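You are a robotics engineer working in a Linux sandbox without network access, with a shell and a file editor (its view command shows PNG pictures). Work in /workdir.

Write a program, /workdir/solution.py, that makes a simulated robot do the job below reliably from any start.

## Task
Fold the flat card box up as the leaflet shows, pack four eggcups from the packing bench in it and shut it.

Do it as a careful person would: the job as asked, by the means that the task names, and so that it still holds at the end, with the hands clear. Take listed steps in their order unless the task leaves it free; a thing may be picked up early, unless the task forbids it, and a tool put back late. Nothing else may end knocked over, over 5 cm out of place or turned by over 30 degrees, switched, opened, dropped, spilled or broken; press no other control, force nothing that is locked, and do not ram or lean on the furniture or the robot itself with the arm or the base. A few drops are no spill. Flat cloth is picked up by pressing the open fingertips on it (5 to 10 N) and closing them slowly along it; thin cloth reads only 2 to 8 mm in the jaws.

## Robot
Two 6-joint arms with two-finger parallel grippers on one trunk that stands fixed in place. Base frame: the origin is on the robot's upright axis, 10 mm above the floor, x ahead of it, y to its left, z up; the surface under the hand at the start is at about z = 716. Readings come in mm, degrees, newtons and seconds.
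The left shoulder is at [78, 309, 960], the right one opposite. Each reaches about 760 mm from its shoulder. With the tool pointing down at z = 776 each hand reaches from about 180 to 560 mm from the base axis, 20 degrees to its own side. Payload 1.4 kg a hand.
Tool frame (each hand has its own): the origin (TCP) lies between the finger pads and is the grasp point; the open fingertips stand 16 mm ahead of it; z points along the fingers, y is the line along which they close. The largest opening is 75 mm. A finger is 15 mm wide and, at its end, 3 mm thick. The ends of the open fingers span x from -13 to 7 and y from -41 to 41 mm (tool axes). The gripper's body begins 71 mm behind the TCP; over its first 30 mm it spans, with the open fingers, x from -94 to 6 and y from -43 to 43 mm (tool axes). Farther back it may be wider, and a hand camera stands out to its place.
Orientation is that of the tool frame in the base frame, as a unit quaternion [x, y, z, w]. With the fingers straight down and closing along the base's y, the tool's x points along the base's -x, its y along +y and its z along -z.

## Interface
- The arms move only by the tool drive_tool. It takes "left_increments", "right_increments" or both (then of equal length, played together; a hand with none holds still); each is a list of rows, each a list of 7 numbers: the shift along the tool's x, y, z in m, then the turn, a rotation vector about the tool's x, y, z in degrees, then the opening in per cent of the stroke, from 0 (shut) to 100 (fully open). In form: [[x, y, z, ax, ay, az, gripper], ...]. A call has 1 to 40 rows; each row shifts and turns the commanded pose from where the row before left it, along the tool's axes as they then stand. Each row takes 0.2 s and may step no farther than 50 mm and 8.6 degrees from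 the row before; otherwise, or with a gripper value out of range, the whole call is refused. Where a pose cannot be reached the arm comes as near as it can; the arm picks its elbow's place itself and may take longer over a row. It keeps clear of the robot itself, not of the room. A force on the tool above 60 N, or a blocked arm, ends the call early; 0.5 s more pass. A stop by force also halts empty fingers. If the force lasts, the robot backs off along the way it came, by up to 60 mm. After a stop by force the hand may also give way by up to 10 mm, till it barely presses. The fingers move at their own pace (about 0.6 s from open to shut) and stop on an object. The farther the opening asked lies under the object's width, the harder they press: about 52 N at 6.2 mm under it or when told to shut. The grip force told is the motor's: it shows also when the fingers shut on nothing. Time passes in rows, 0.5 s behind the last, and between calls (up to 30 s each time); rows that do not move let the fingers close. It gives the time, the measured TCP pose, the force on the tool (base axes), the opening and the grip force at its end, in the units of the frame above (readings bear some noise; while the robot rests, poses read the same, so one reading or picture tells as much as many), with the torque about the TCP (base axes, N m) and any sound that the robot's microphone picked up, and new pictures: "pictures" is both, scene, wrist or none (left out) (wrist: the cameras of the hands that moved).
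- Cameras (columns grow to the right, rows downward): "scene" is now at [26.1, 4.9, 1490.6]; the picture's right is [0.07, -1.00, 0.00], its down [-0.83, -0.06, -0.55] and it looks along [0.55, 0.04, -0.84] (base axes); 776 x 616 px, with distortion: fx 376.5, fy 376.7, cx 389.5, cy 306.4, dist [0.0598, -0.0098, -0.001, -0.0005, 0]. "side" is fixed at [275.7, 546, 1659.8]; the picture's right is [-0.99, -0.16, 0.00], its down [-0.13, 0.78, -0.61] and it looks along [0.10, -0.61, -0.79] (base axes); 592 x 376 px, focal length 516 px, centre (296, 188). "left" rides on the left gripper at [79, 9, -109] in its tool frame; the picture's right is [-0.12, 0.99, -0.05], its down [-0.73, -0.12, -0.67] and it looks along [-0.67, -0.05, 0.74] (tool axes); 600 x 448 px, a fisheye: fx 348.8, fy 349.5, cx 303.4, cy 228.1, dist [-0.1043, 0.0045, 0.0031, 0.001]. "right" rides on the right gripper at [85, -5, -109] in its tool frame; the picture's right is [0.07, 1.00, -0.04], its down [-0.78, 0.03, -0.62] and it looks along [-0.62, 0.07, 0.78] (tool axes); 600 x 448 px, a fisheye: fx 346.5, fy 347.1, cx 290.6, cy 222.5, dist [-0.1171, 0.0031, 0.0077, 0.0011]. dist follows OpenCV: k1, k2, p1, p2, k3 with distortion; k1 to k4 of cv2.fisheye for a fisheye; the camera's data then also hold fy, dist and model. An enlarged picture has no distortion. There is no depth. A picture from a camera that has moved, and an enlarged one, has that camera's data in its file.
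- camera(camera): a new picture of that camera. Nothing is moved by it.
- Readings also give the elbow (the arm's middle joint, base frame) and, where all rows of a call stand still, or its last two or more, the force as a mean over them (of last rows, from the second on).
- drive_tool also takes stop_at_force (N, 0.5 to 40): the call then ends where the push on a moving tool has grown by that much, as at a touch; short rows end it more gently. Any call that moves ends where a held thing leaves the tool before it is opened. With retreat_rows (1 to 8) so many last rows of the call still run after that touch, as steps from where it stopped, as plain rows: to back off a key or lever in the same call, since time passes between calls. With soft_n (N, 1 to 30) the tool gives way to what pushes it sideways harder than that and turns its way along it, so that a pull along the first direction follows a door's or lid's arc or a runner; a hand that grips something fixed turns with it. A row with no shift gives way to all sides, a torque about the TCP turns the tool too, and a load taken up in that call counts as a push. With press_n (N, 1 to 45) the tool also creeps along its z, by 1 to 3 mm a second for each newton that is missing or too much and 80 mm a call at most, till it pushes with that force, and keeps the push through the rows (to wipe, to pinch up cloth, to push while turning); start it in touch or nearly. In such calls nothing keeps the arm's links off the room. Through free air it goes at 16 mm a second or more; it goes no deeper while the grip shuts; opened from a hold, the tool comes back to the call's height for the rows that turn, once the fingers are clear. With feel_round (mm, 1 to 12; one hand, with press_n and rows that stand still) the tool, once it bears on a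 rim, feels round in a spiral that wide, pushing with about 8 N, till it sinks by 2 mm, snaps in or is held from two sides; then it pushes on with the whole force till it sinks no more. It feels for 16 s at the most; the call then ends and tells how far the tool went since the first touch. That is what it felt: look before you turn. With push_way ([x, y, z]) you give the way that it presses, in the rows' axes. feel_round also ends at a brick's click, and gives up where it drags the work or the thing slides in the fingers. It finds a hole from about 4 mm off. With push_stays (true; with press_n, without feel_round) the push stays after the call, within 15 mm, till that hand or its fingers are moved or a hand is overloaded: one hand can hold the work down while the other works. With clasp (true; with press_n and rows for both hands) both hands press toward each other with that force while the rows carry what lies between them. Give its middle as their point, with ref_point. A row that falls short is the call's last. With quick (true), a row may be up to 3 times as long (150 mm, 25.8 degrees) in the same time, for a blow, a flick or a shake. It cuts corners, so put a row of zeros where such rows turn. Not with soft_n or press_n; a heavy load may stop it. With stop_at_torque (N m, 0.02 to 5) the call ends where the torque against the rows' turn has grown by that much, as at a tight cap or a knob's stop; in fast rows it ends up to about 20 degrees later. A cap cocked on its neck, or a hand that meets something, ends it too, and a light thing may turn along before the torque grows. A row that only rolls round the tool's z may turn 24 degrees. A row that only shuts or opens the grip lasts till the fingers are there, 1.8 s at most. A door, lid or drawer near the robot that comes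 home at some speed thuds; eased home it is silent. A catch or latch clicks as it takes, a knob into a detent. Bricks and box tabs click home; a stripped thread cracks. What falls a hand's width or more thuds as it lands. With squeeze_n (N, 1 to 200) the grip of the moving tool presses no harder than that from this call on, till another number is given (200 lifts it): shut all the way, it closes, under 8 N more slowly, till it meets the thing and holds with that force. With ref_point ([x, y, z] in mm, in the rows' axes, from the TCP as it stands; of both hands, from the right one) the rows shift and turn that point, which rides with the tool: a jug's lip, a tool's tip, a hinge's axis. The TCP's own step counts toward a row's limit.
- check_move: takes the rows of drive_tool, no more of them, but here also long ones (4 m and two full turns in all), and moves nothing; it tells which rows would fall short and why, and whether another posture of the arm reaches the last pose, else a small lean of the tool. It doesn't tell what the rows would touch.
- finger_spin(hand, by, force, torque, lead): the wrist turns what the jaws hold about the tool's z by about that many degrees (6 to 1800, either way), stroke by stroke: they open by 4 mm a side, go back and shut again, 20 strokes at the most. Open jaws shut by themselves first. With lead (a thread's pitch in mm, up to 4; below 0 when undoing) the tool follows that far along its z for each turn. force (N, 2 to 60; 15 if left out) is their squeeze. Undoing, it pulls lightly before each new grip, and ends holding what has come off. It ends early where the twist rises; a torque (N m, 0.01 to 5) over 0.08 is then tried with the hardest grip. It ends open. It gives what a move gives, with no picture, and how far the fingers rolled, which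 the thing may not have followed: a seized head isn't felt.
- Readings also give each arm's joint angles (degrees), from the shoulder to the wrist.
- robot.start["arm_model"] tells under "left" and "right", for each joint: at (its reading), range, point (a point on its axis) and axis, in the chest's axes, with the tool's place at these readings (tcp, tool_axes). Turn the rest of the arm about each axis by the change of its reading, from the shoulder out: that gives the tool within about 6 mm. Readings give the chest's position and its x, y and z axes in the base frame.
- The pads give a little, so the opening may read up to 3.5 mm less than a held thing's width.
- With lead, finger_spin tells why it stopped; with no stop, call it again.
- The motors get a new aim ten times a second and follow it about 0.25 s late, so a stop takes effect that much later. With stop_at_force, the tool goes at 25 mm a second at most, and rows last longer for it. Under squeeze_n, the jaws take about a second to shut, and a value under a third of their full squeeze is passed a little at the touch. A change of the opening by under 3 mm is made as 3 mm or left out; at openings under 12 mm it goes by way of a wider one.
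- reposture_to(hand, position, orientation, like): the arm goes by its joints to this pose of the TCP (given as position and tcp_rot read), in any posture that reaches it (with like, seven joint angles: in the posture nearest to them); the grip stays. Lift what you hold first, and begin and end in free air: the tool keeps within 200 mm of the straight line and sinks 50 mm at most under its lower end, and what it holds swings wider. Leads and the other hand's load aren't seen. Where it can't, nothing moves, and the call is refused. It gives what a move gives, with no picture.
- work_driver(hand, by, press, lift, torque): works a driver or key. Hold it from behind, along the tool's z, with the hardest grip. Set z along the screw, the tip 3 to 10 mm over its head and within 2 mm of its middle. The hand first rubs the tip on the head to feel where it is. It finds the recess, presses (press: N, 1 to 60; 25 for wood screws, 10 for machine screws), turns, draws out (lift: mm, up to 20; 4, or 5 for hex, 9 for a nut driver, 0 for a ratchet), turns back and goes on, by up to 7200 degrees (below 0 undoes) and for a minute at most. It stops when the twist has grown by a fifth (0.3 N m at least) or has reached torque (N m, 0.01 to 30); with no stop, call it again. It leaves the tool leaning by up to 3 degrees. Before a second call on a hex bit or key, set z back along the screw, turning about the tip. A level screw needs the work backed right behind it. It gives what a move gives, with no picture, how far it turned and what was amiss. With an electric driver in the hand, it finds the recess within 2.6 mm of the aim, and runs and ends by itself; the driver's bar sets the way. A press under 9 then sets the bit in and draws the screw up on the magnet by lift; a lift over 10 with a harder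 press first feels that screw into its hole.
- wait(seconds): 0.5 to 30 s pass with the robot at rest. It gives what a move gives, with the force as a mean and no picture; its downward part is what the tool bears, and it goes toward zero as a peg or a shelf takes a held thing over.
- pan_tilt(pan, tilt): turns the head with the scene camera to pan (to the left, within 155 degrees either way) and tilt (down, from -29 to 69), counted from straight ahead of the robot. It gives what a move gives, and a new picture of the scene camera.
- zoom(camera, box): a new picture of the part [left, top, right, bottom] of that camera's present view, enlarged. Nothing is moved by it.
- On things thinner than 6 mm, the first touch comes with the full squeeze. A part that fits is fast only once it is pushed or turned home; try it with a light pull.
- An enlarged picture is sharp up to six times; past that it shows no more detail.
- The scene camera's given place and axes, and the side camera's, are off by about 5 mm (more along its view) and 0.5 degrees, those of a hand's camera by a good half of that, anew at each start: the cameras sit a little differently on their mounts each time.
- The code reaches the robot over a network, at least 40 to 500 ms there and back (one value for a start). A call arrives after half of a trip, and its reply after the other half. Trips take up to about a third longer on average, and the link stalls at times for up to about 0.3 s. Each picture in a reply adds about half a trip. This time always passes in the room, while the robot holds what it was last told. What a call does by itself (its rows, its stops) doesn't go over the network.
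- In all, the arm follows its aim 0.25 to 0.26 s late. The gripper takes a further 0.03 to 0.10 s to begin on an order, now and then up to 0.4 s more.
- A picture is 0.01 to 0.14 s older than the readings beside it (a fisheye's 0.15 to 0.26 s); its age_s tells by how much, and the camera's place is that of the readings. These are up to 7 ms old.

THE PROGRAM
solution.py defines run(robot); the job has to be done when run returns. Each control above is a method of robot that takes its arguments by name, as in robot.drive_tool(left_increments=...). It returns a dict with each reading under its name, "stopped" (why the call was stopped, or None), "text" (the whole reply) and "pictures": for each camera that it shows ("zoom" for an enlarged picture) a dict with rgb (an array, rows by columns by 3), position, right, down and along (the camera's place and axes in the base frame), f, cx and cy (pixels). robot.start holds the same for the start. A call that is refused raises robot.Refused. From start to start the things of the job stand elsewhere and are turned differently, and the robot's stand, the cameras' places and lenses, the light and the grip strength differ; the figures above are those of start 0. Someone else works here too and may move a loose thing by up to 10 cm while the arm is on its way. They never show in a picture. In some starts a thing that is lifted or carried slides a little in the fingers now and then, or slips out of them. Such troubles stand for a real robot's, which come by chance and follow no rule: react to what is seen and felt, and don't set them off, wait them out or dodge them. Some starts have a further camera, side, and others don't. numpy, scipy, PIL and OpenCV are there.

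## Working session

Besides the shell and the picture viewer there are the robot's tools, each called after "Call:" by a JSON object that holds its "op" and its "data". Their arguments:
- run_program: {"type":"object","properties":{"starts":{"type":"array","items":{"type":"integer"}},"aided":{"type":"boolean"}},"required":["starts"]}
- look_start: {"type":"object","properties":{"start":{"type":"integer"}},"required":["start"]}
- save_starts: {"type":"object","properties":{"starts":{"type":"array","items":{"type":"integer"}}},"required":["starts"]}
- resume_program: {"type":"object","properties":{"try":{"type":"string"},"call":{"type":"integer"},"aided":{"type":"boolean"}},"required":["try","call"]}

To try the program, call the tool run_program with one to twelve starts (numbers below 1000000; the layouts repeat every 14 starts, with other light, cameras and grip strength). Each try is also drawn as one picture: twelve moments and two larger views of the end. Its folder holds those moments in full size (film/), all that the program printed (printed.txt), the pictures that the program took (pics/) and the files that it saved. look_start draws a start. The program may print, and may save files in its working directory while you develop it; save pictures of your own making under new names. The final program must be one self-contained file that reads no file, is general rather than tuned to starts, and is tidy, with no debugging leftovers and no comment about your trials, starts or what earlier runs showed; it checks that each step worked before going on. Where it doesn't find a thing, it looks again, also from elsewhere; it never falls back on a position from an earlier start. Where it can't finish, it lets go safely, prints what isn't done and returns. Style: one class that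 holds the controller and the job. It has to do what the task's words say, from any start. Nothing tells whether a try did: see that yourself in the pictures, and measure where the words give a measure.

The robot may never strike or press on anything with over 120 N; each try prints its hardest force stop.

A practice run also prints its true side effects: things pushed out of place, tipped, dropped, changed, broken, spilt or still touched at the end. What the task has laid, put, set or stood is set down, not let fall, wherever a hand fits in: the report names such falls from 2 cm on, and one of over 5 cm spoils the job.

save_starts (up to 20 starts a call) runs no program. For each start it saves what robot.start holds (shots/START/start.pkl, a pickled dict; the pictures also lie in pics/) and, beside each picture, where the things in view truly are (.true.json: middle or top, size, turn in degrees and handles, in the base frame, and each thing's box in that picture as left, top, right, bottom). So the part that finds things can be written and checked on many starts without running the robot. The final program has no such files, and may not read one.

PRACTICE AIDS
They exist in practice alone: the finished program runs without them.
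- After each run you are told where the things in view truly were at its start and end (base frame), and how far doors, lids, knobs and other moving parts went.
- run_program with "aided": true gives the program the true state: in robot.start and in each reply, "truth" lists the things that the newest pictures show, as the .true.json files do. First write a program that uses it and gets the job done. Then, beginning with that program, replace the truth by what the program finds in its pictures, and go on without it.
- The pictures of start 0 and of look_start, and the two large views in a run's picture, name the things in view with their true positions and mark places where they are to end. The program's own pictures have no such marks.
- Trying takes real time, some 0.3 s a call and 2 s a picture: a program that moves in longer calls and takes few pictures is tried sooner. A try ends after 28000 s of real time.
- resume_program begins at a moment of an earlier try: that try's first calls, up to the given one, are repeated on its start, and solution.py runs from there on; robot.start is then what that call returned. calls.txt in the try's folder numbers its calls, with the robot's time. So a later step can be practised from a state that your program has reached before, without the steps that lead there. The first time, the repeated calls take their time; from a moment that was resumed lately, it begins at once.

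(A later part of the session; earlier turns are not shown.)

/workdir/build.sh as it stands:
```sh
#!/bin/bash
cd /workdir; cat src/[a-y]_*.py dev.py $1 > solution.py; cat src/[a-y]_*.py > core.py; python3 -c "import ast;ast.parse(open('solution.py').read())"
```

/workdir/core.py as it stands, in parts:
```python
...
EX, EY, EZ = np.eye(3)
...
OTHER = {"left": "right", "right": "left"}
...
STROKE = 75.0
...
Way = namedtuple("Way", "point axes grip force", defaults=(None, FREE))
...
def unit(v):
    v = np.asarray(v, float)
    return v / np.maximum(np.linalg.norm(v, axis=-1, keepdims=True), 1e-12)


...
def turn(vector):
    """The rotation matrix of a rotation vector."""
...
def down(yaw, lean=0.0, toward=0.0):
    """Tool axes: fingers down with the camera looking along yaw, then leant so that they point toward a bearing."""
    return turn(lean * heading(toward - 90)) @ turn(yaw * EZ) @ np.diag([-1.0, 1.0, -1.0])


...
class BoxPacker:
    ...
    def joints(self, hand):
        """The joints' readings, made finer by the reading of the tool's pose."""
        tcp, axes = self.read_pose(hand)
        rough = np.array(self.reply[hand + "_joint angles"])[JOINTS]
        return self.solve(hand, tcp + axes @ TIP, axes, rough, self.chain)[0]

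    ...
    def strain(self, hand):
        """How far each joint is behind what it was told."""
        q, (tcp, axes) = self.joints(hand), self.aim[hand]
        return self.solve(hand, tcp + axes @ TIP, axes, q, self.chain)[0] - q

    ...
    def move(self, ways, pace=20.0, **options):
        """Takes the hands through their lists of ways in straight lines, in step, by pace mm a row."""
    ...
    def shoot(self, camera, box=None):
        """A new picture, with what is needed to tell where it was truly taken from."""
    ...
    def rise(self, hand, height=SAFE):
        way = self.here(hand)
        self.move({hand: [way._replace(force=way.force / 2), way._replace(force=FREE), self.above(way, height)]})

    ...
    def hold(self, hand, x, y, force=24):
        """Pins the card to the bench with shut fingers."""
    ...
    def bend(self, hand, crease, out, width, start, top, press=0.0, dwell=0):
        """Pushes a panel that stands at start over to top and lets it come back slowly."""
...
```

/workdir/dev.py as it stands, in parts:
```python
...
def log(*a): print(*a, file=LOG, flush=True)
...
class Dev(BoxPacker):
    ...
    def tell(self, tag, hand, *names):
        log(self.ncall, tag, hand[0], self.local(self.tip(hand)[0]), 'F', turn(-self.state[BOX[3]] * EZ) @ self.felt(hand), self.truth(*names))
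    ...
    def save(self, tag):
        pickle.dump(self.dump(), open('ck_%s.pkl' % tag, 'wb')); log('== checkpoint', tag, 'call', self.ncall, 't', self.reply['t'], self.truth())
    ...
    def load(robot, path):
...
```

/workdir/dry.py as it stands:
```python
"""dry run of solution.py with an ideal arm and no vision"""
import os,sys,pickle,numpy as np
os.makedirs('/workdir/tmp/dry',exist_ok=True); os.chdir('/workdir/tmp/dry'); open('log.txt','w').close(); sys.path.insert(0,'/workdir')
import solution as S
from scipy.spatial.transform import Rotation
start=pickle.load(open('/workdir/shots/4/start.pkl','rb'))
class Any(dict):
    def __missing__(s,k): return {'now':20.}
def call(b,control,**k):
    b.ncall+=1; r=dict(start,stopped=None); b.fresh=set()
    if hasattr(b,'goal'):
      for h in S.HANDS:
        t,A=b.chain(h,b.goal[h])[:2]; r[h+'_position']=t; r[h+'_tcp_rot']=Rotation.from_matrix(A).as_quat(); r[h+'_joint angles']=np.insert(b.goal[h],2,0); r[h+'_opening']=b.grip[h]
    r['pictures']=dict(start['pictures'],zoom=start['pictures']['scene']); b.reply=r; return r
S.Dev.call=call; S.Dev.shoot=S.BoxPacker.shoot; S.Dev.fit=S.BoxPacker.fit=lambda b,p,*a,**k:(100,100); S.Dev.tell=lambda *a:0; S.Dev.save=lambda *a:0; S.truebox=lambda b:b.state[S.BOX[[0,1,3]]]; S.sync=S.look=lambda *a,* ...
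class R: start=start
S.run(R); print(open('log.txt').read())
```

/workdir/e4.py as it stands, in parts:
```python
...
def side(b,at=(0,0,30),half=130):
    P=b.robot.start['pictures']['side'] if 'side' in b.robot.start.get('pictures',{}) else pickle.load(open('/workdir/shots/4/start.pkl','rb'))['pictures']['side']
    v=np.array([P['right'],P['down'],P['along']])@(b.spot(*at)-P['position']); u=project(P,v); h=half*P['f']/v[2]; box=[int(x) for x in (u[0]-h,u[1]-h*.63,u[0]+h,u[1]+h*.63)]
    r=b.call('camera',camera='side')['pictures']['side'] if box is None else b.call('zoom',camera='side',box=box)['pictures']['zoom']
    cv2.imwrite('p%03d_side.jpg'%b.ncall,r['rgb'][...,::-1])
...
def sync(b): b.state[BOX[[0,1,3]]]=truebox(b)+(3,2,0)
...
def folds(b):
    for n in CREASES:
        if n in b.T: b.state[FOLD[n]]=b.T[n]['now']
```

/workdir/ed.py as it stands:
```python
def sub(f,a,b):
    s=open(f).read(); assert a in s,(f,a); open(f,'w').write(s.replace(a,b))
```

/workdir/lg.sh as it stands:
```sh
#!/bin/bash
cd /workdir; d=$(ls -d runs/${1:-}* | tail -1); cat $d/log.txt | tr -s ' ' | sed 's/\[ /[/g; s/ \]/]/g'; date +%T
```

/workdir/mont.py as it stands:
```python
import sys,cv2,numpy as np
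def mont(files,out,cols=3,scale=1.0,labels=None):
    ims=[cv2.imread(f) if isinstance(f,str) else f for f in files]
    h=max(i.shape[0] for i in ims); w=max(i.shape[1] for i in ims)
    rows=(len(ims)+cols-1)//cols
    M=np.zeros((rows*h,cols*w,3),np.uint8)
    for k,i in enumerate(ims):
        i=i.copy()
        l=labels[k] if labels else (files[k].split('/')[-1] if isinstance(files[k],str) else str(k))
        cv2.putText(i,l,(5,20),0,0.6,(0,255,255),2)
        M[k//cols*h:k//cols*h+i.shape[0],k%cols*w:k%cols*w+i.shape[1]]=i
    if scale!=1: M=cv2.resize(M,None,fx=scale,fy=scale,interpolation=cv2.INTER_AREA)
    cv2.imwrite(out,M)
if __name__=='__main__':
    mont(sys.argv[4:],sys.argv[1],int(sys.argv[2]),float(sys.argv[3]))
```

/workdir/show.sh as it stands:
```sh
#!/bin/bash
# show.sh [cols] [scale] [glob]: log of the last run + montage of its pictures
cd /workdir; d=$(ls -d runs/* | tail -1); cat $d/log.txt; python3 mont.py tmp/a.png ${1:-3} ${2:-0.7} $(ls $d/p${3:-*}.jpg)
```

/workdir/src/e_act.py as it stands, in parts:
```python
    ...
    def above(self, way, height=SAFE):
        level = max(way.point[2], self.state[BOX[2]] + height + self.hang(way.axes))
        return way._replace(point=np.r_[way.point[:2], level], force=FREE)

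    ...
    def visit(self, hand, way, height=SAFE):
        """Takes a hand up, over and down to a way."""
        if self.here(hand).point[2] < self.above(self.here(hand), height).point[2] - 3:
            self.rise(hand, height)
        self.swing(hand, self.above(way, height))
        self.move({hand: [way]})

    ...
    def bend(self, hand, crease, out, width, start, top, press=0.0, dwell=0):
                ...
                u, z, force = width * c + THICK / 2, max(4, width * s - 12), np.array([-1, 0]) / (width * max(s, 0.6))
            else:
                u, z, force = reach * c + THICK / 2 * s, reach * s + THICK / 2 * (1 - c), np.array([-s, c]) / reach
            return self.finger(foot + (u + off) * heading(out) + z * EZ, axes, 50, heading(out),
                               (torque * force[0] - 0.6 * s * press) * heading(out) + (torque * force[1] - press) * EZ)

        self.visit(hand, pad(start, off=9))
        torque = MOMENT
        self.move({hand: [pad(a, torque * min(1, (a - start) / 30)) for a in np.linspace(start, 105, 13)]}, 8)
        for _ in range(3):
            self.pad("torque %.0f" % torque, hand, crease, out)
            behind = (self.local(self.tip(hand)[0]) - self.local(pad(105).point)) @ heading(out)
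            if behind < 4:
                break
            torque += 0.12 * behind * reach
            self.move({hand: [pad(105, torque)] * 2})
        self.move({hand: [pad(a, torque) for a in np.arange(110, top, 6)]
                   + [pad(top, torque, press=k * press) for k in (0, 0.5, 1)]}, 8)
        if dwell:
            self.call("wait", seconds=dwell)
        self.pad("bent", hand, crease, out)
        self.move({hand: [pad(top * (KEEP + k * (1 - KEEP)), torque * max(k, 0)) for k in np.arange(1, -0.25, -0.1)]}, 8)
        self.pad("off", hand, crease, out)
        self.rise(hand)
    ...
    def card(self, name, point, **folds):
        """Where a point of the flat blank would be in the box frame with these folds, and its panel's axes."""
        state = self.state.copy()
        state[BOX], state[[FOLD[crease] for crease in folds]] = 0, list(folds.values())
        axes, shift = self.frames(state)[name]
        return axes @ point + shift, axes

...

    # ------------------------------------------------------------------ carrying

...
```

Call:
{"op": "resume_program", "data": {"try": "049_start4", "call": 329, "aided": true}}

```text
start 4: the program ran to its end; ended at 884 s after 33 calls; force stops 0; side effects: cup box is still touched; picture: runs/050_start4/film.png
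truly, at the start (base frame, mm): flat card box middle [351.0, -161.0, 718.0], turned 171.0 degrees; eggcup middle [532.0, 34.0, 735.0], turned -174.0 degrees; flat card box inside top [351.0, -163.0, 720.0], turned 171.0 degrees; eggcup middle [316.0, 134.0, 735.0], turned 69.0 degrees; eggcup middle [448.0, 103.0, 735.0], turned 138.0 degrees; eggcup middle [262.0, 31.0, 735.0], turned -32.0 degrees; flat card box right side middle [245.0, -144.0, 718.0], turned to -0.0 degrees (shut 90.0, open 0.0); flat card box inner wall middle [377.0, 7.0, 718.0], turned to -0.0 degrees (shut 90.0, open 0.0); flat card box wall top middle [373.0, -22.0, 718.0], turned to -0.0 degrees (shut 90.0, open 0.0); flat card box right back ear middle [228.0, -255.0, 718.0], turned to 0.0 degrees (shut 90.0, open 0.0); flat card box back wall middle [334.0, -272.0, 718.0], turned to -0.0 degrees (shut 90.0, open 0.0); flat card box right front ear middle [263.0, -33.0, 718.0], turned to -0.0 degrees (shut 90.0, open 0.0); flat card box front wall middle [369.0, -50.0, 718.0], turned to -0.0 degrees (shut 90.0, open 0.0); flat card box left side middle [457.0, -178.0, 718.0], turned to -0.0 degrees (shut 90.0, open 0.0); flat card box left back ear middle [440.0, -288.0, 718.0], turned to 0.0 degrees (shut 90.0, open 0.0); flat card box left front ear middle [474.0, -66.0, 718.0], turned to -0.0 degrees (shut 90.0, open 0.0)
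truly, at the end (base frame, mm): flat card box middle [391.0, -8.0, 718.0], turned 178.0 degrees; eggcup middle [470.0, 304.0, 735.0], turned 160.0 degrees; flat card box inside top [391.0, -10.0, 720.0], turned 178.0 degrees; eggcup middle [393.0, 322.0, 735.0], turned 106.0 degrees; eggcup middle [553.0, 268.0, 735.0], turned -147.0 degrees; eggcup middle [305.0, 321.0, 735.0], turned 25.0 degrees; flat card box lid flap middle [380.0, -301.0, 759.0], turned to 103.4 degrees (shut 90.0, open 0.0); flat card box inner wall middle [394.0, 71.0, 743.0], turned to 84.8 degrees (shut 90.0, open 0.0); flat card box front wall middle [394.0, 78.0, 744.0], turned to 89.5 degrees (shut 90.0, open 0.0); flat card box right side middle [309.0, -6.0, 744.0], turned to 89.8 degrees (shut 90.0, open 0.0); flat card box wall top middle [394.0, 75.0, 769.0], turned to 94.4 degrees (shut 90.0, open 0.0); flat card box right front ear middle [342.0, 77.0, 744.0], turned to 89.6 degrees (shut 90.0, open 0.0); flat card box left front ear middle [446.0, 73.0, 744.0], turned to 89.6 degrees (shut 90.0, open 0.0); flat card box left side middle [472.0, -11.0, 744.0], turned to 89.8 degrees (shut 90.0, open 0.0); flat card box left lid wing middle [455.0, -231.0, 751.0], turned to 103.2 degrees (shut 90.0, open 0.0); flat card box lid middle [383.0, -227.0, 731.0], turned to -0.8 degrees (shut 90.0, open 0.0)
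truly, parts that move: flat card box right side turns from 90 (shut) to 0 (open) degrees: -0 at the start, -0 to 89.8 on the way, 89.8 at the end; flat card box inner wall turns from 90 (shut) to 0 (open) degrees: -0 at the start, -0 to 87.5 on the way, 84.8 at the end; flat card box wall top turns from 90 (shut) to 0 (open) degrees: -0 at the start, -0 to 95.1 on the way, 94.4 at the end; flat card box right back ear turns from 90 (shut) to 0 (open) degrees: 0 at the start, 0 to 90 on the way, 85.8 at the end; flat card box back wall turns from 90 (shut) to 0 (open) degrees: -0 at the start, -0 to 90.5 on the way, 6.2 at the end; flat card box right front ear turns from 90 (shut) to 0 (open) degrees: -0 at the start, -0 to 89.6 on the way, 89.6 at the end; flat card box front wall turns from 90 (shut) to 0 (open) degrees: -0 at the start, -0 to 89.6 on the way, 89.5 at the end; flat card box left side turns from 90 (shut) to 0 (open) degrees: -0 at the start, -0 to 89.8 on the way, 89.8 at the end
```

```bash
cd /workdir && ./lg.sh
```

```text
 hold -24.0 [-0.1 9.9 5.5 11.9 9.3 -3.1]
[390.8 -8.9 -2.] [393.4 -6.2 721. -2.2] {'', 'inner', 'lid', 'inside', 'far back ear', 'near side', 'near back ear', 'far wing', 'back', 'far side', 'near wing', 'flap'}
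 choose right (1, 20, -40) room 9 arm9
337 torque 145 u -5.4 v -39 z 30.3 Fu -5.0 Fv -0.4 Fz -1.0 g 51.4 2 T[391 -9 725 -2 t5] back=4.8 lid=0.0 flap=21.6 FW=106.5 NW=18.6
339 bent u -30.0 v -40 z 7.5 Fu -3.6 Fv -0.6 Fz -7.3 g 51.4 1 T[391 -9 725 -2 t5] back=4.8 lid=0.0 flap=21.6 FW=172.0 NW=18.6
340 off u 14.5 v -39 z 29.5 Fu 0.3 Fv 0.0 Fz -1.5 g 51.0 0 T[391 -9 725 -2 t5] back=4.8 lid=0.0 flap=21.6 FW=103.2 NW=18.6
 choose right (-1, 20, -40) room 9 arm9
344 torque 145 u 24.6 v 41 z 29.8 Fu -7.5 Fv 0.1 Fz -0.2 g 49.7 4 T[391 -9 725 -2 t5] back=4.8 lid=0.0 flap=21.6 FW=103.2 NW=59.1
345 torque 254 u -50.9 v 37 z 29.3 Fu -2.2 Fv 1.1 Fz 5.5 g 48.8 0 T[391 -9 725 -2 t5] back=4.8 lid=0.0 flap=21.6 FW=103.2 NW=110.1
347 bent u -64.6 v 44 z 4.4 Fu 1.4 Fv 0.7 Fz -1.5 g 48.8 0 T[391 -9 725 -2 t5] back=4.8 lid=0.0 flap=21.6 FW=103.2 NW=69.4
348 off u 7.7 v 42 z 27.0 Fu 0.7 Fv -0.2 Fz 1.3 g 48.8 0 T[391 -9 725 -2 t5] back=4.8 lid=0.0 flap=21.6 FW=103.2 NW=60.6
 choose right (1, 10, 20) room 8 box10 arm8
352 torque 145 u -12.0 v 18 z 29.0 Fu -4.1 Fv 0.2 Fz -1.3 g 49.1 2 T[391 -9 725 -2 t5] back=4.8 lid=0.0 flap=111.6 FW=103.2 NW=60.5
354 bent u -30.9 v 19 z 6.4 Fu 0.1 Fv 0.5 Fz -10.2 g 48.8 0 T[391 -9 725 -2 t5] back=4.8 lid=0.0 flap=172.0 FW=103.2 NW=60.5
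355 off u 5.4 v 19 z 26.0 Fu 0.2 Fv -0.2 Fz 1.5 g 48.8 0 T[391 -9 725 -2 t5] back=4.8 lid=0.0 flap=103.4 FW=103.2 NW=60.5
 hold -24.0 [-0.3 7.8 3.2 7.8 11.9 -3.4]
== checkpoint g call 362 t 882.9 T[391 -8 718 -2 t0] front=89.5 rim=94.4 inner=84.8 back=6.2? flap=103.4 FS=89.8 FFE=89.6 FBE=85.7? FW=103.2 NS=89.8 NFE=89.6 NBE=85.8? NW=60.5?
20:00:59
```

```bash
cd /workdir && sed -n '341,349p' runs/050_start4/calls.txt | tr '\n' ';'; ls runs/050_start4/film | tr '\n' ' '; cat > e5.py <<'E'
def main(robot):
    b=Dev.load(robot,'/workdir/runs/049_start4/ck_f.pkl')
    b.watch=('back','lid','flap','far wing','near wing')
    b.rise('left'); sync(b); b.hold('left',0,-175)
    pad=b.pad
    def p2(tag,*a):
        pad(tag,*a); log(b.strain('right'),b.joints('right')); b.shoot('right'); side(b,(-60,-230,60),170); b.shoot('left')
        if tag=='bent': raise ValueError
    b.pad=p2
    b.bend('right',(-77,-215),180,41.6,20,160,6,0); folds(b)
E
./build.sh "e4.py e5.py"
```

```text
341 817.7 s drive_tool;342 820.4 s drive_tool;343 822.0 s drive_tool;344 826.0 s drive_tool;345 827.1 s drive_tool;346 830.2 s drive_tool;347 840.9 s wait;348 844.2 s drive_tool;349 846.0 s drive_tool;00_729s.png 01_729s.png 02_767s.png 03_767s.png 04_767s.png 05_813s.png 06_813s.png 07_858s.png 08_858s.png 09_858s.png 10_884s.png 11_884s.png 
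```

Call:
{"op": "resume_program", "data": {"try": "049_start4", "call": 329, "aided": true}}

```text
start 4: the program ran to its end; ended at 798 s after 8 calls; force stops 0; side effects: cup box lid is still touched; cup box right dust is still touched; picture: runs/051_start4/film.png
truly, at the start (base frame, mm): flat card box middle [351.0, -161.0, 718.0], turned 171.0 degrees; eggcup middle [532.0, 34.0, 735.0], turned -174.0 degrees; flat card box inside top [351.0, -163.0, 720.0], turned 171.0 degrees; eggcup middle [316.0, 134.0, 735.0], turned 69.0 degrees; eggcup middle [448.0, 103.0, 735.0], turned 138.0 degrees; eggcup middle [262.0, 31.0, 735.0], turned -32.0 degrees; flat card box right side middle [245.0, -144.0, 718.0], turned to -0.0 degrees (shut 90.0, open 0.0); flat card box inner wall middle [377.0, 7.0, 718.0], turned to -0.0 degrees (shut 90.0, open 0.0); flat card box wall top middle [373.0, -22.0, 718.0], turned to -0.0 degrees (shut 90.0, open 0.0); flat card box right back ear middle [228.0, -255.0, 718.0], turned to 0.0 degrees (shut 90.0, open 0.0); flat card box back wall middle [334.0, -272.0, 718.0], turned to -0.0 degrees (shut 90.0, open 0.0); flat card box right front ear middle [263.0, -33.0, 718.0], turned to -0.0 degrees (shut 90.0, open 0.0); flat card box front wall middle [369.0, -50.0, 718.0], turned to -0.0 degrees (shut 90.0, open 0.0); flat card box left side middle [457.0, -178.0, 718.0], turned to -0.0 degrees (shut 90.0, open 0.0); flat card box left back ear middle [440.0, -288.0, 718.0], turned to 0.0 degrees (shut 90.0, open 0.0); flat card box left front ear middle [474.0, -66.0, 718.0], turned to -0.0 degrees (shut 90.0, open 0.0)
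truly, at the end (base frame, mm): flat card box middle [391.0, -9.0, 725.0], turned 178.0 degrees; eggcup middle [470.0, 304.0, 735.0], turned 160.0 degrees; flat card box inside top [391.0, -10.0, 727.0], turned 178.0 degrees; eggcup middle [393.0, 322.0, 735.0], turned 106.0 degrees; eggcup middle [553.0, 268.0, 735.0], turned -147.0 degrees; eggcup middle [305.0, 321.0, 735.0], turned 25.0 degrees; flat card box right lid wing middle [309.0, -228.0, 738.0], turned to 100.2 degrees (shut 90.0, open 0.0); flat card box back wall middle [387.0, -120.0, 718.0], turned to 4.6 degrees (shut 90.0, open 0.0); flat card box lid middle [383.0, -227.0, 718.0], turned to 0.0 degrees (shut 90.0, open 0.0); flat card box lid flap middle [379.0, -328.0, 726.0], turned to 21.6 degrees (shut 90.0, open 0.0); flat card box right back ear middle [334.0, -94.0, 744.0], turned to 85.8 degrees (shut 90.0, open 0.0); flat card box left back ear middle [441.0, -98.0, 744.0], turned to 85.7 degrees (shut 90.0, open 0.0); flat card box left lid wing middle [478.0, -234.0, 726.0], turned to 22.3 degrees (shut 90.0, open 0.0); flat card box right side middle [309.0, -8.0, 751.0], turned to 89.8 degrees (shut 90.0, open 0.0); flat card box left side middle [472.0, -14.0, 751.0], turned to 89.8 degrees (shut 90.0, open 0.0); flat card box inner wall middle [394.0, 69.0, 757.0], turned to 84.7 degrees (shut 90.0, open 0.0)
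truly, parts that move: flat card box right side turns from 90 (shut) to 0 (open) degrees: -0 at the start, -0 to 89.8 on the way, 89.8 at the end; flat card box inner wall turns from 90 (shut) to 0 (open) degrees: -0 at the start, -0 to 84.7 on the way, 84.7 at the end; flat card box wall top turns from 90 (shut) to 0 (open) degrees: -0 at the start, -0 to 94.9 on the way, 94.5 at the end; flat card box right back ear turns from 90 (shut) to 0 (open) degrees: 0 at the start, 0 to 85.8 on the way, 85.8 at the end; flat card box back wall turns from 90 (shut) to 0 (open) degrees: -0 at the start, -0 to 4.7 on the way, 4.6 at the end; flat card box right front ear turns from 90 (shut) to 0 (open) degrees: -0 at the start, -0 to 89.6 on the way, 89.6 at the end; flat card box front wall turns from 90 (shut) to 0 (open) degrees: -0 at the start, -0 to 89.5 on the way, 89.5 at the end; flat card box left side turns from 90 (shut) to 0 (open) degrees: -0 at the start, -0 to 89.8 on the way, 89.8 at the end
```

```bash
cd /workdir && ./show.sh 3 0.6 | cut -c1-220
```

```text
   hold -24.0 [-0.2 10.1  5.2 12.4  9.  -2.8]
   choose right (-1, 20, -40) room 9 arm9
336 torque 145 u -3.8 v 41 z 32.3 Fu -5.0 Fv -0.2 Fz -3.0 g 51.4 2 T[391 -9 725 -2 t5] back=4.6 lid=0.0 flap=21.6 FW=22.3 NW=100.2
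[-0.1  0.9 -2.5 -6.9  0.6 -1.7] [  4.2  20.8 133.9  22.5  69.  -86.3]
Traceback (most recent call last):
  File "solution.py", line 1147, in main
    b.bend('right',(-77,-215),180,41.6,20,160,6,0); folds(b)
    ~~~~~~^^^^^^^^^^^^^^^^^^^^^^^^^^^^^^^^^^^^^^^^
  File "solution.py", line 810, in bend
    self.pad("torque %.0f" % torque, hand, crease, out)
    ~~~~~~~~^^^^^^^^^^^^^^^^^^^^^^^^^^^^^^^^^^^^^^^^^^^
  File "solution.py", line 1144, in p2
    pad(tag,*a); log(b.strain('right'),b.joints('right')); b.shoot('right'); side(b,(-60,-230,60),170); b.shoot('left')
                                                           ~~~~~~~^^^^^^^^^
  File "solution.py", line 1084, in shoot
    pickle.dump((dict(p, rgb=cv2.imencode('.png', p['rgb'])[1]), self.dump()), open('p%03d.pkl' % self.ncall, 'wb'))
    ~~~~~~~~~~~^^^^^^^^^^^^^^^^^^^^^^^^^^^^^^^^^^^^^^^^^^^^^^^^^^^^^^^^^^^^^^^^^^^^^^^^^^^^^^^^^^^^^^^^^^^^^^^^^^^^^
AttributeError: Can't get local object 'main.<locals>.p2'
```

View /workdir/tmp/a.png

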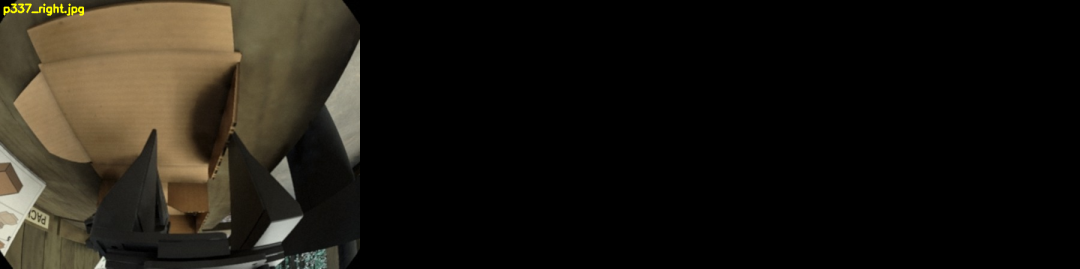

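```bash
cd /workdir && python3 - <<'E'
from ed import sub
sub('src/e_act.py','''        self.move({hand: [pad(a, torque * min(1, (a - start) / 30)) for a in np.linspace(start, 105, 13)]}, 8)''',
'''        self.move({hand: [pad(start, k * torque) for k in (0, 0.3, 0.6, 0.8)]
                   + [pad(a, torque) for a in np.linspace(start, 105, 13)]}, 8)''')
sub('src/e_act.py','''            if behind < 4:
                break
            torque += 0.12 * behind * reach
''','''            if behind < 4:
                break
            torque += 0.12 * min(behind, 10) * reach
''')
E
cat > e5.py <<'E'
def main(robot):
    b=Dev.load(robot,'/workdir/runs/049_start4/ck_f.pkl')
    b.watch=('back','lid','flap','far wing','near wing')
    b.rise('left'); sync(b); b.hold('left',0,-175)
    b.bend('right',(77,-215),0,41.6,20,165,6,2); folds(b)
    b.bend('right',(-77,-215),180,41.6,20,165,6,0); folds(b)
    b.bend('right',(0,-299),-90,40,20,178,3,10); folds(b)
    b.rise('left'); b.hold('left',0,5); b.shoot('right'); side(b,(0,-100,30),260)
    b.save('g')
E
./build.sh "e4.py e5.py"
```

```text
(no output)
```

Call:
{"op": "resume_program", "data": {"try": "049_start4", "call": 329, "aided": true}}

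```text
start 4: the program ran to its end; ended at 866 s after 30 calls; force stops 0; side effects: cup box is still touched; picture: runs/052_start4/film.png
truly, at the start (base frame, mm): flat card box middle [351.0, -161.0, 718.0], turned 171.0 degrees; eggcup middle [532.0, 34.0, 735.0], turned -174.0 degrees; flat card box inside top [351.0, -163.0, 720.0], turned 171.0 degrees; eggcup middle [316.0, 134.0, 735.0], turned 69.0 degrees; eggcup middle [448.0, 103.0, 735.0], turned 138.0 degrees; eggcup middle [262.0, 31.0, 735.0], turned -32.0 degrees; flat card box right side middle [245.0, -144.0, 718.0], turned to -0.0 degrees (shut 90.0, open 0.0); flat card box inner wall middle [377.0, 7.0, 718.0], turned to -0.0 degrees (shut 90.0, open 0.0); flat card box wall top middle [373.0, -22.0, 718.0], turned to -0.0 degrees (shut 90.0, open 0.0); flat card box right back ear middle [228.0, -255.0, 718.0], turned to 0.0 degrees (shut 90.0, open 0.0); flat card box back wall middle [334.0, -272.0, 718.0], turned to -0.0 degrees (shut 90.0, open 0.0); flat card box right front ear middle [263.0, -33.0, 718.0], turned to -0.0 degrees (shut 90.0, open 0.0); flat card box front wall middle [369.0, -50.0, 718.0], turned to -0.0 degrees (shut 90.0, open 0.0); flat card box left side middle [457.0, -178.0, 718.0], turned to -0.0 degrees (shut 90.0, open 0.0); flat card box left back ear middle [440.0, -288.0, 718.0], turned to 0.0 degrees (shut 90.0, open 0.0); flat card box left front ear middle [474.0, -66.0, 718.0], turned to -0.0 degrees (shut 90.0, open 0.0)
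truly, at the end (base frame, mm): flat card box middle [391.0, -8.0, 718.0], turned 178.0 degrees; eggcup middle [470.0, 304.0, 735.0], turned 160.0 degrees; flat card box inside top [391.0, -10.0, 720.0], turned 178.0 degrees; eggcup middle [393.0, 322.0, 735.0], turned 106.0 degrees; eggcup middle [553.0, 268.0, 735.0], turned -147.0 degrees; eggcup middle [305.0, 321.0, 735.0], turned 25.0 degrees; flat card box lid flap middle [379.0, -301.0, 759.0], turned to 103.4 degrees (shut 90.0, open 0.0); flat card box inner wall middle [394.0, 71.0, 743.0], turned to 84.8 degrees (shut 90.0, open 0.0); flat card box front wall middle [395.0, 79.0, 744.0], turned to 89.5 degrees (shut 90.0, open 0.0); flat card box right side middle [310.0, -5.0, 744.0], turned to 89.8 degrees (shut 90.0, open 0.0); flat card box wall top middle [395.0, 75.0, 769.0], turned to 94.4 degrees (shut 90.0, open 0.0); flat card box right front ear middle [342.0, 77.0, 744.0], turned to 89.6 degrees (shut 90.0, open 0.0); flat card box left front ear middle [447.0, 73.0, 744.0], turned to 89.6 degrees (shut 90.0, open 0.0); flat card box left side middle [473.0, -12.0, 744.0], turned to 89.8 degrees (shut 90.0, open 0.0); flat card box left lid wing middle [456.0, -231.0, 751.0], turned to 98.7 degrees (shut 90.0, open 0.0); flat card box lid middle [382.0, -227.0, 731.0], turned to -0.8 degrees (shut 90.0, open 0.0)
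truly, parts that move: flat card box right side turns from 90 (shut) to 0 (open) degrees: -0 at the start, -0 to 89.8 on the way, 89.8 at the end; flat card box inner wall turns from 90 (shut) to 0 (open) degrees: -0 at the start, -0 to 84.8 on the way, 84.8 at the end; flat card box wall top turns from 90 (shut) to 0 (open) degrees: -0 at the start, -0 to 94.9 on the way, 94.4 at the end; flat card box right back ear turns from 90 (shut) to 0 (open) degrees: 0 at the start, 0 to 85.8 on the way, 85.8 at the end; flat card box back wall turns from 90 (shut) to 0 (open) degrees: -0 at the start, -0 to 6.1 on the way, 6.1 at the end; flat card box right front ear turns from 90 (shut) to 0 (open) degrees: -0 at the start, -0 to 89.6 on the way, 89.6 at the end; flat card box front wall turns from 90 (shut) to 0 (open) degrees: -0 at the start, -0 to 89.5 on the way, 89.5 at the end; flat card box left side turns from 90 (shut) to 0 (open) degrees: -0 at the start, -0 to 89.8 on the way, 89.8 at the end
```

```bash
cd /workdir && ./lg.sh | sed 's/T\[[^]]*\]//'
```

```text
 hold -24.0 [-0.2 10.2 5.5 11.8 8.9 -3.]
 choose right (1, 20, -40) room 9 arm9
336 torque 145 u -2.3 v -39 z 31.3 Fu -5.2 Fv -0.3 Fz -1.1 g 51.5 3  back=4.7 lid=0.0 flap=21.6 FW=98.5 NW=18.6
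338 bent u -27.5 v -39 z 6.7 Fu -3.0 Fv -0.6 Fz -7.3 g 51.4 1  back=4.7 lid=0.0 flap=21.6 FW=172.0 NW=18.6
339 off u 13.9 v -40 z 29.8 Fu 0.4 Fv 0.3 Fz -2.4 g 51.0 0  back=4.7 lid=0.0 flap=21.6 FW=98.7 NW=18.6
 choose right (-1, 20, -40) room 9 arm9
343 torque 145 u -4.3 v 40 z 31.5 Fu -5.4 Fv -0.4 Fz -3.9 g 51.5 2  back=4.7 lid=0.0 flap=21.6 FW=98.7 NW=101.3
344 bent u -31.8 v 40 z 6.6 Fu -1.5 Fv 0.3 Fz -7.8 g 51.2 1  back=4.7 lid=0.0 flap=21.6 FW=98.7 NW=172.0
345 off u 14.1 v 42 z 27.1 Fu 0.2 Fv 0.0 Fz 0.4 g 51.0 0  back=4.7 lid=0.0 flap=21.6 FW=98.7 NW=91.7
 choose right (1, 10, 20) room 8 arm8
349 torque 145 u -8.9 v 20 z 27.6 Fu -4.1 Fv -0.2 Fz -0.4 g 51.4 2  back=4.7 lid=0.0 flap=107.0 FW=98.7 NW=91.6
351 bent u -29.0 v 21 z 6.3 Fu -0.1 Fv 0.3 Fz -10.2 g 51.0 0  back=4.7 lid=0.0 flap=172.0 FW=98.7 NW=91.6
352 off u 8.1 v 18 z 24.1 Fu 0.2 Fv -0.3 Fz 2.4 g 51.0 0  back=4.7 lid=0.0 flap=103.4 FW=98.7 NW=91.6
 hold -24.0 [-0.5 7.7 3.4 7.9 11.7 -3.5]
== checkpoint g call 359 t 864.9  front=89.5 rim=94.4 inner=84.8 back=6.1? flap=103.4 FS=89.8 FFE=89.6 FBE=85.7? FW=98.7 NS=89.8 NFE=89.6 NBE=85.8? NW=91.6?
20:04:58
```

```bash
cd /workdir && python3 - <<'E'
from ed import sub
sub('src/e_act.py','    # ------------------------------------------------------------------ carrying','''    def shut_lid(self, hand):
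        """Shut fingers get under the lid's end, take it up and over and press it home."""
        def behind(angle, push=0.8, off=0.0):
            back = min(90, angle / 1.15)
            point, axes = self.card("lid", (0, -282, -2), back=back, lid=angle - back)
            lean = np.interp(angle, (90, 180), (55, 20))
            way = unit(axes[:, 2] - np.interp(angle, (110, 150), (0, 1)) * EZ)
            return self.way((0, point[1] - off, max(point[2], 4)), turn(lean * EX) @ down(0, 5, 0), 0, push * way)

        self.visit(hand, behind(0, 0, 45))
        self.move({hand: [behind(0, 0)]}, 8)
        for A in ((0, 5, 10, 15), range(20, 61, 5), range(65, 106, 5), (110, 115), 0, (120, 125, 130, 135), (140, 145, 150, 155, 160), (165, 170), (175, 180)):
            if A:
                self.move({hand: [behind(angle) for angle in A]}, 10)
            else:
                here = self.here(OTHER[hand])
                self.move({OTHER[hand]: [here._replace(force=here.force * k) for k in (0.6, 0.3, 0.1)]
                           + [Way(here.point - 110 * here.axes[:, 2], here.axes)]})
            self.pad("up", hand, (0, -86.5), -90, 1)
        for push in (5, 12, 20):
            self.move({hand: [behind(180, push)] * 2}, 8)
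            self.pad("up", hand, (0, -86.5), -90, 1)
        self.call("wait", seconds=10)
        self.rise(hand)
        self.pad("off", hand, (0, -86.5), -90, 1)

    # ------------------------------------------------------------------ carrying''')
E
cat > e5.py <<'E'
def main(robot):
    b=Dev.load(robot,'/workdir/runs/052_start4/ck_g.pkl'); sync(b)
    b.watch=('back','lid','flap','far wing','near wing')
    b.shut_lid('right')
    for i in range(3): b.call('wait',seconds=10); b.tell('w','right',*b.watch)
    side(b,(0,0,30),160); b.shoot('right'); b.shoot('left')
    b.save('h')
E
./build.sh "e4.py e5.py"; python3 dry.py | grep -v Fu
```

```text
   !! gap 10 trunk 106
   !! gap 10 trunk 106
   !! gap 10 trunk 106
   !! gap 10 trunk 106
   !! gap 6 trunk 106
```

Call:
{"op": "resume_program", "data": {"try": "052_start4", "call": 359, "aided": true}}

```text
start 4: the program ran to its end; ended at 944 s after 23 calls; force stops 0; side effects: eggcup broken; cup box lid is still touched; picture: runs/053_start4/film.png
truly, at the start (base frame, mm): flat card box middle [351.0, -161.0, 718.0], turned 171.0 degrees; eggcup middle [532.0, 34.0, 735.0], turned -174.0 degrees; flat card box inside top [351.0, -163.0, 720.0], turned 171.0 degrees; eggcup middle [316.0, 134.0, 735.0], turned 69.0 degrees; eggcup middle [448.0, 103.0, 735.0], turned 138.0 degrees; eggcup middle [262.0, 31.0, 735.0], turned -32.0 degrees; flat card box right side middle [245.0, -144.0, 718.0], turned to -0.0 degrees (shut 90.0, open 0.0); flat card box inner wall middle [377.0, 7.0, 718.0], turned to -0.0 degrees (shut 90.0, open 0.0); flat card box wall top middle [373.0, -22.0, 718.0], turned to -0.0 degrees (shut 90.0, open 0.0); flat card box right back ear middle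 [228.0, -255.0, 718.0], turned to 0.0 degrees (shut 90.0, open 0.0); flat card box back wall middle [334.0, -272.0, 718.0], turned to -0.0 degrees (shut 90.0, open 0.0); flat card box right front ear middle [263.0, -33.0, 718.0], turned to -0.0 degrees (shut 90.0, open 0.0); flat card box front wall middle [369.0, -50.0, 718.0], turned to -0.0 degrees (shut 90.0, open 0.0); flat card box left side middle [457.0, -178.0, 718.0], turned to -0.0 degrees (shut 90.0, open 0.0); flat card box left back ear middle [440.0, -288.0, 718.0], turned to 0.0 degrees (shut 90.0, open 0.0); flat card box left front ear middle [474.0, -66.0, 718.0], turned to -0.0 degrees (shut 90.0, open 0.0)
truly, at the end (base frame, mm): flat card box middle [328.0, 308.0, 721.0], turned -170.0 degrees; eggcup middle [472.0, 324.0, 735.0], turned 159.0 degrees; flat card box inside top [328.0, 307.0, 723.0], turned -170.0 degrees; eggcup middle [553.0, 268.0, 735.0], turned -147.0 degrees; eggcup middle [281.0, 415.0, 735.0], turned 24.0 degrees; flat card box lid flap middle [374.0, 55.0, 838.0], turned to 103.7 degrees (shut 90.0, open 0.0); flat card box lid middle [364.0, 109.0, 782.0], turned to 6.3 degrees (shut 90.0, open 0.0); flat card box right lid wing middle [287.0, 102.0, 800.0], turned to 91.5 degrees (shut 90.0, open 0.0); flat card box left lid wing middle [435.0, 129.0, 800.0], turned to 98.5 degrees (shut 90.0, open 0.0); flat card box back wall middle [347.0, 200.0, 729.0], turned to 26.9 degrees (shut 90.0, open 0.0); flat card box right back ear middle [291.0, 214.0, 744.0], turned to 85.6 degrees (shut 90.0, open 0.0); flat card box left back ear middle [395.0, 233.0, 744.0], turned to 85.5 degrees (shut 90.0, open 0.0); flat card box right side middle [248.0, 293.0, 747.0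], turned to 89.8 degrees (shut 90.0, open 0.0); flat card box left side middle [408.0, 322.0, 747.0], turned to 89.8 degrees (shut 90.0, open 0.0); flat card box wall top middle [313.0, 389.0, 775.0], turned to 94.3 degrees (shut 90.0, open 0.0); flat card box inner wall middle [314.0, 386.0, 750.0], turned to 84.8 degrees (shut 90.0, open 0.0)
truly, parts that move: flat card box right side turns from 90 (shut) to 0 (open) degrees: -0 at the start, -0 to 89.8 on the way, 89.8 at the end; flat card box inner wall turns from 90 (shut) to 0 (open) degrees: -0 at the start, -0 to 84.8 on the way, 84.8 at the end; flat card box wall top turns from 90 (shut) to 0 (open) degrees: -0 at the start, -0 to 94.9 on the way, 94.3 at the end; flat card box right back ear turns from 90 (shut) to 0 (open) degrees: 0 at the start, 0 to 87.5 on the way, 85.6 at the end; flat card box back wall turns from 90 (shut) to 0 (open) degrees: -0 at the start, -0 to 90.5 on the way, 26.9 at the end; flat card box right front ear turns from 90 (shut) to 0 (open) degrees: -0 at the start, -0 to 89.6 on the way, 89.6 at the end; flat card box front wall turns from 90 (shut) to 0 (open) degrees: -0 at the start, -0 to 89.5 on the way, 89.5 at the end; flat card box left side turns from 90 (shut) to 0 (open) degrees: -0 at the start, -0 to 89.8 on the way, 89.8 at the end
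```

```bash
cd /workdir && ./show.sh 3 0.7
```

```text
363 up u 189.9 v -4 z 47.1 Fu -0.9 Fv 0.3 Fz -0.2 g 0.0 28 T[391 -8 718 -2 t0] back=6.1? lid=-0.8 flap=103.4 FW=98.7? NW=91.6
364 up u 106.2 v -3 z 164.2 Fu -0.7 Fv -0.2 Fz 0.2 g 0.0 28 T[391 -8 718 -2 t0] back=6.1? lid=4.3 flap=103.4 FW=98.6 NW=91.6?
365 up u -34.9 v -3 z 191.4 Fu -0.3 Fv -0.3 Fz -0.2 g 0.0 29 T[391 -8 718 -2 t0] back=90.5 lid=13.4 flap=103.4 FW=98.6? NW=91.6?
366 up u -56.7 v -3 z 184.0 Fu -1.9 Fv -0.0 Fz -1.5 g 0.0 29 T[391 -8 718 -2 t0] back=90.5? lid=22.9 flap=103.4 FW=98.6 NW=91.6?
367 up u -57.0 v -3 z 182.8 Fu -1.6 Fv 0.1 Fz -1.1 g 0.0 29 T[387 137 718 -1 t0] back=57.2 lid=10.1 flap=103.4 FW=98.5 NW=91.6
368 up u -96.9 v -7 z 152.0 Fu -0.4 Fv -0.1 Fz -0.5 g 0.0 28 T[387 184 718 -1 t0] back=52.9 lid=9.3 flap=103.4 FW=98.5 NW=91.6
369 up u -128.1 v -2 z 108.0 Fu -3.4 Fv -0.1 Fz -5.1 g 0.0 29 T[383 204 718 2 t0] back=48.9 lid=17.9 flap=103.4 FW=98.5 NW=91.6
370 up u -131.4 v 5 z 90.9 Fu -5.4 Fv -0.7 Fz -9.8 g 0.0 28 T[358 232 718 11 t0] back=34.1 lid=26.5 flap=104.4 FW=98.5 NW=91.6
   !! gap 11 trunk 106
371 up u -124.7 v 3 z 49.2 Fu -4.1 Fv -1.2 Fz -4.9 g 0.0 28 T[334 279 722 14 t3] back=27.1 lid=17.1 flap=117.6 FW=98.5 NW=91.6
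   !! gap 11 trunk 106
372 up u -124.5 v -4 z 38.3 Fu -2.3 Fv -0.8 Fz -4.9 g 0.0 28 T[330 293 722 13 t2] back=28.6 lid=8.3 flap=114.1 FW=98.5 NW=91.5
   !! gap 11 trunk 106
   >> 373 heard: crash, thud, thud
373 up u -104.1 v -18 z 10.1 Fu -1.0 Fv -0.6 Fz -3.5 g 0.0 28 T[331 303 733 9 t10] back=28.1 lid=6.7 flap=106.2 FW=98.5 NW=91.5
   !! gap 11 trunk 106
374 up u -94.2 v -22 z 1.2 Fu 0.0 Fv -1.3 Fz -9.6 g 0.0 28 T[331 303 735 8 t11] back=27.9 lid=6.6 flap=104.0 FW=98.5 NW=91.5
   !! gap 7 trunk 106
376 off u -139.1 v -5 z 80.7 Fu -0.2 Fv -0.3 Fz 0.9 g 0.0 28 T[328 308 721 10 t2] back=26.9 lid=6.3 flap=103.7 FW=98.5 NW=91.5
377 w r [-0.8 52.4 80.9] F [-0.3  0.2  1. ] T[328 308 721 10 t2] back=26.9 lid=6.3 flap=103.7 FW=98.5 NW=91.5
378 w r [-0.8 52.4 80.9] F [-0.3  0.2  1. ] T[328 308 721 10 t2] back=26.9 lid=6.3 flap=103.7 FW=98.5 NW=91.5
379 w r [-0.8 52.4 80.9] F [-0.3  0.2  1. ] T[328 308 721 10 t2] back=26.9 lid=6.3 flap=103.7 FW=98.5 NW=91.5
== checkpoint h call 382 t 943.1 T[328 308 721 10 t2] front=89.5? rim=94.3 inner=84.8? back=26.9 lid=6.3 flap=103.7 FS=89.8 FFE=89.6? FBE=85.5 FW=98.5 NS=89.8 NFE=89.6? NBE=85.6 NW=91.5
```

View /workdir/tmp/a.png

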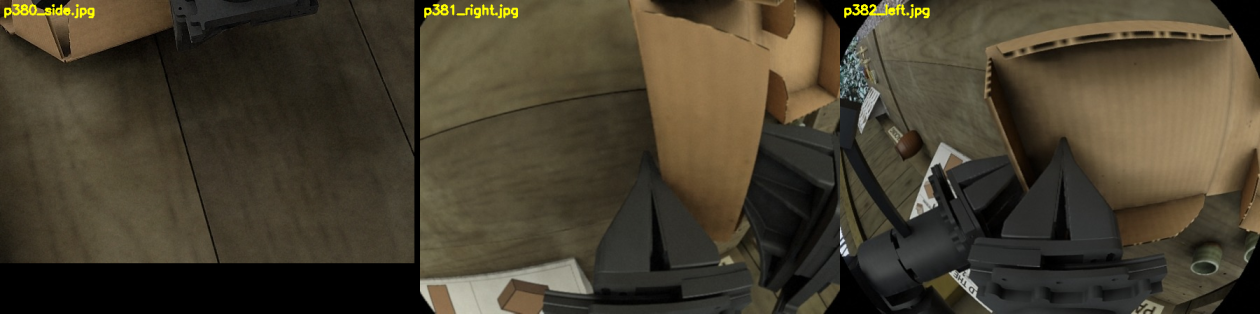

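```bash
cd /workdir && python3 - <<'E'
from ed import sub
sub('src/e_act.py','''        self.visit(hand, behind(0, 0, 45))
''','''        rim = [self.way((0, 86, 55), down(-90, 35, -90), STROKE, k * np.array([0, -1.5, -16])) for k in (0, 0.3, 0.6, 1)]
        self.visit(OTHER[hand], self.above(rim[0], 62))
        self.move({OTHER[hand]: rim}, 5)
        self.pad("rim", OTHER[hand], (0, 86.5), 90, 1)
        self.visit(hand, behind(0, 0, 45))
''')
sub('src/e_act.py','''(110, 115), 0, (120''','''(110, 115), (120''')
sub('src/e_act.py','''            if A:
                self.move({hand: [behind(angle) for angle in A]}, 10)
            else:
                here = self.here(OTHER[hand])
                self.move({OTHER[hand]: [here._replace(force=here.force * k) for k in (0.6, 0.3, 0.1)]
                           + [Way(here.point - 110 * here.axes[:, 2], here.axes)]})
''','''            self.move({hand: [behind(angle) for angle in A]}, 10)
''')
sub('src/e_act.py','(90, 180), (55, 20)','(90, 180), (55, 35)')
sub('src/e_act.py','''        self.rise(hand)
        self.pad("off", hand, (0, -86.5), -90, 1)

    # ---''','''        self.rise(hand)
        self.pad("off", hand, (0, -86.5), -90, 1)
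        self.rise(OTHER[hand])

    # ---''')
E
./build.sh "e4.py e5.py"; python3 dry.py | grep -v Fu
```

```text
   !! gap 5 trunk 117
   !! gap 5 trunk 117
   !! gap 5 trunk 117
   !! gap 5 trunk 117
   !! gap 5 trunk 117
   !! gap 9 trunk 130
```

```bash
cd /workdir && python3 - <<'E'
from ed import sub
sub('src/e_act.py','(90, 180), (55, 35)','(90, 180), (55, 42)')
sub('src/e_act.py','for push in (5, 12, 20)','for push in (4, 9, 16)')
E
./build.sh "e4.py e5.py"
```

```text
(no output)
```

Call:
{"op": "resume_program", "data": {"try": "052_start4", "call": 359, "aided": true}}

```text
start 4: the program ran to its end; ended at 952 s after 27 calls; force stops 0; side effects: cup box lid is still touched; picture: runs/054_start4/film.png
truly, at the start (base frame, mm): flat card box middle [351.0, -161.0, 718.0], turned 171.0 degrees; eggcup middle [532.0, 34.0, 735.0], turned -174.0 degrees; flat card box inside top [351.0, -163.0, 720.0], turned 171.0 degrees; eggcup middle [316.0, 134.0, 735.0], turned 69.0 degrees; eggcup middle [448.0, 103.0, 735.0], turned 138.0 degrees; eggcup middle [262.0, 31.0, 735.0], turned -32.0 degrees; flat card box right side middle [245.0, -144.0, 718.0], turned to -0.0 degrees (shut 90.0, open 0.0); flat card box inner wall middle [377.0, 7.0, 718.0], turned to -0.0 degrees (shut 90.0, open 0.0); flat card box wall top middle [373.0, -22.0, 718.0], turned to -0.0 degrees (shut 90.0, open 0.0); flat card box right back ear middle [228.0, -255.0, 718.0], turned to 0.0 degrees (shut 90.0, open 0.0); flat card box back wall middle [334.0, -272.0, 718.0], turned to -0.0 degrees (shut 90.0, open 0.0); flat card box right front ear middle [263.0, -33.0, 718.0], turned to -0.0 degrees (shut 90.0, open 0.0); flat card box front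 wall middle [369.0, -50.0, 718.0], turned to -0.0 degrees (shut 90.0, open 0.0); flat card box left side middle [457.0, -178.0, 718.0], turned to -0.0 degrees (shut 90.0, open 0.0); flat card box left back ear middle [440.0, -288.0, 718.0], turned to 0.0 degrees (shut 90.0, open 0.0); flat card box left front ear middle [474.0, -66.0, 718.0], turned to -0.0 degrees (shut 90.0, open 0.0)
truly, at the end (base frame, mm): flat card box middle [394.0, -11.0, 718.0], turned 177.0 degrees; eggcup middle [470.0, 304.0, 735.0], turned 160.0 degrees; flat card box inside top [394.0, -13.0, 720.0], turned 177.0 degrees; eggcup middle [393.0, 322.0, 735.0], turned 106.0 degrees; eggcup middle [553.0, 268.0, 735.0], turned -147.0 degrees; eggcup middle [305.0, 321.0, 735.0], turned 25.0 degrees; flat card box lid flap middle [397.0, 57.0, 792.0], turned to 103.0 degrees (shut 90.0, open 0.0); flat card box wall top middle [398.0, 72.0, 769.0], turned to 94.3 degrees (shut 90.0, open 0.0); flat card box front wall middle [398.0, 76.0, 744.0], turned to 89.5 degrees (shut 90.0, open 0.0); flat card box inner wall middle [398.0, 69.0, 743.0], turned to 84.9 degrees (shut 90.0, open 0.0); flat card box lid middle [394.0, -23.0, 791.0], turned to 78.1 degrees (shut 90.0, open 0.0); flat card box right front ear middle [346.0, 75.0, 744.0], turned to 89.6 degrees (shut 90.0, open 0.0); flat card box right lid wing middle [317.0, -10.0, 773.0], turned to 91.3 degrees (shut 90.0, open 0.0); flat card box left lid wing middle [468.0, -18.0, 773.0], turned to 98.5 degrees (shut 90.0, open 0.0); flat card box right side middle [313.0, -7.0, 744.0], turned to 89.8 degrees (shut 90.0, open 0.0); flat card box left side middle [476.0, -15.0, 744.0], turned to 89.8 degrees (shut 90.0, open 0.0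)
truly, parts that move: flat card box right side turns from 90 (shut) to 0 (open) degrees: -0 at the start, -0 to 89.8 on the way, 89.8 at the end; flat card box inner wall turns from 90 (shut) to 0 (open) degrees: -0 at the start, -0 to 84.9 on the way, 84.9 at the end; flat card box wall top turns from 90 (shut) to 0 (open) degrees: -0 at the start, -0 to 94.4 on the way, 94.3 at the end; flat card box right back ear turns from 90 (shut) to 0 (open) degrees: 0 at the start, 0 to 0 on the way, 0 at the end; flat card box back wall turns from 90 (shut) to 0 (open) degrees: -0 at the start, -0 to -0 on the way, -0 at the end; flat card box right front ear turns from 90 (shut) to 0 (open) degrees: -0 at the start, -0 to 89.6 on the way, 89.6 at the end; flat card box front wall turns from 90 (shut) to 0 (open) degrees: -0 at the start, -0 to 90 on the way, 89.5 at the end; flat card box left side turns from 90 (shut) to 0 (open) degrees: -0 at the start, -0 to 89.8 on the way, 89.8 at the end
```

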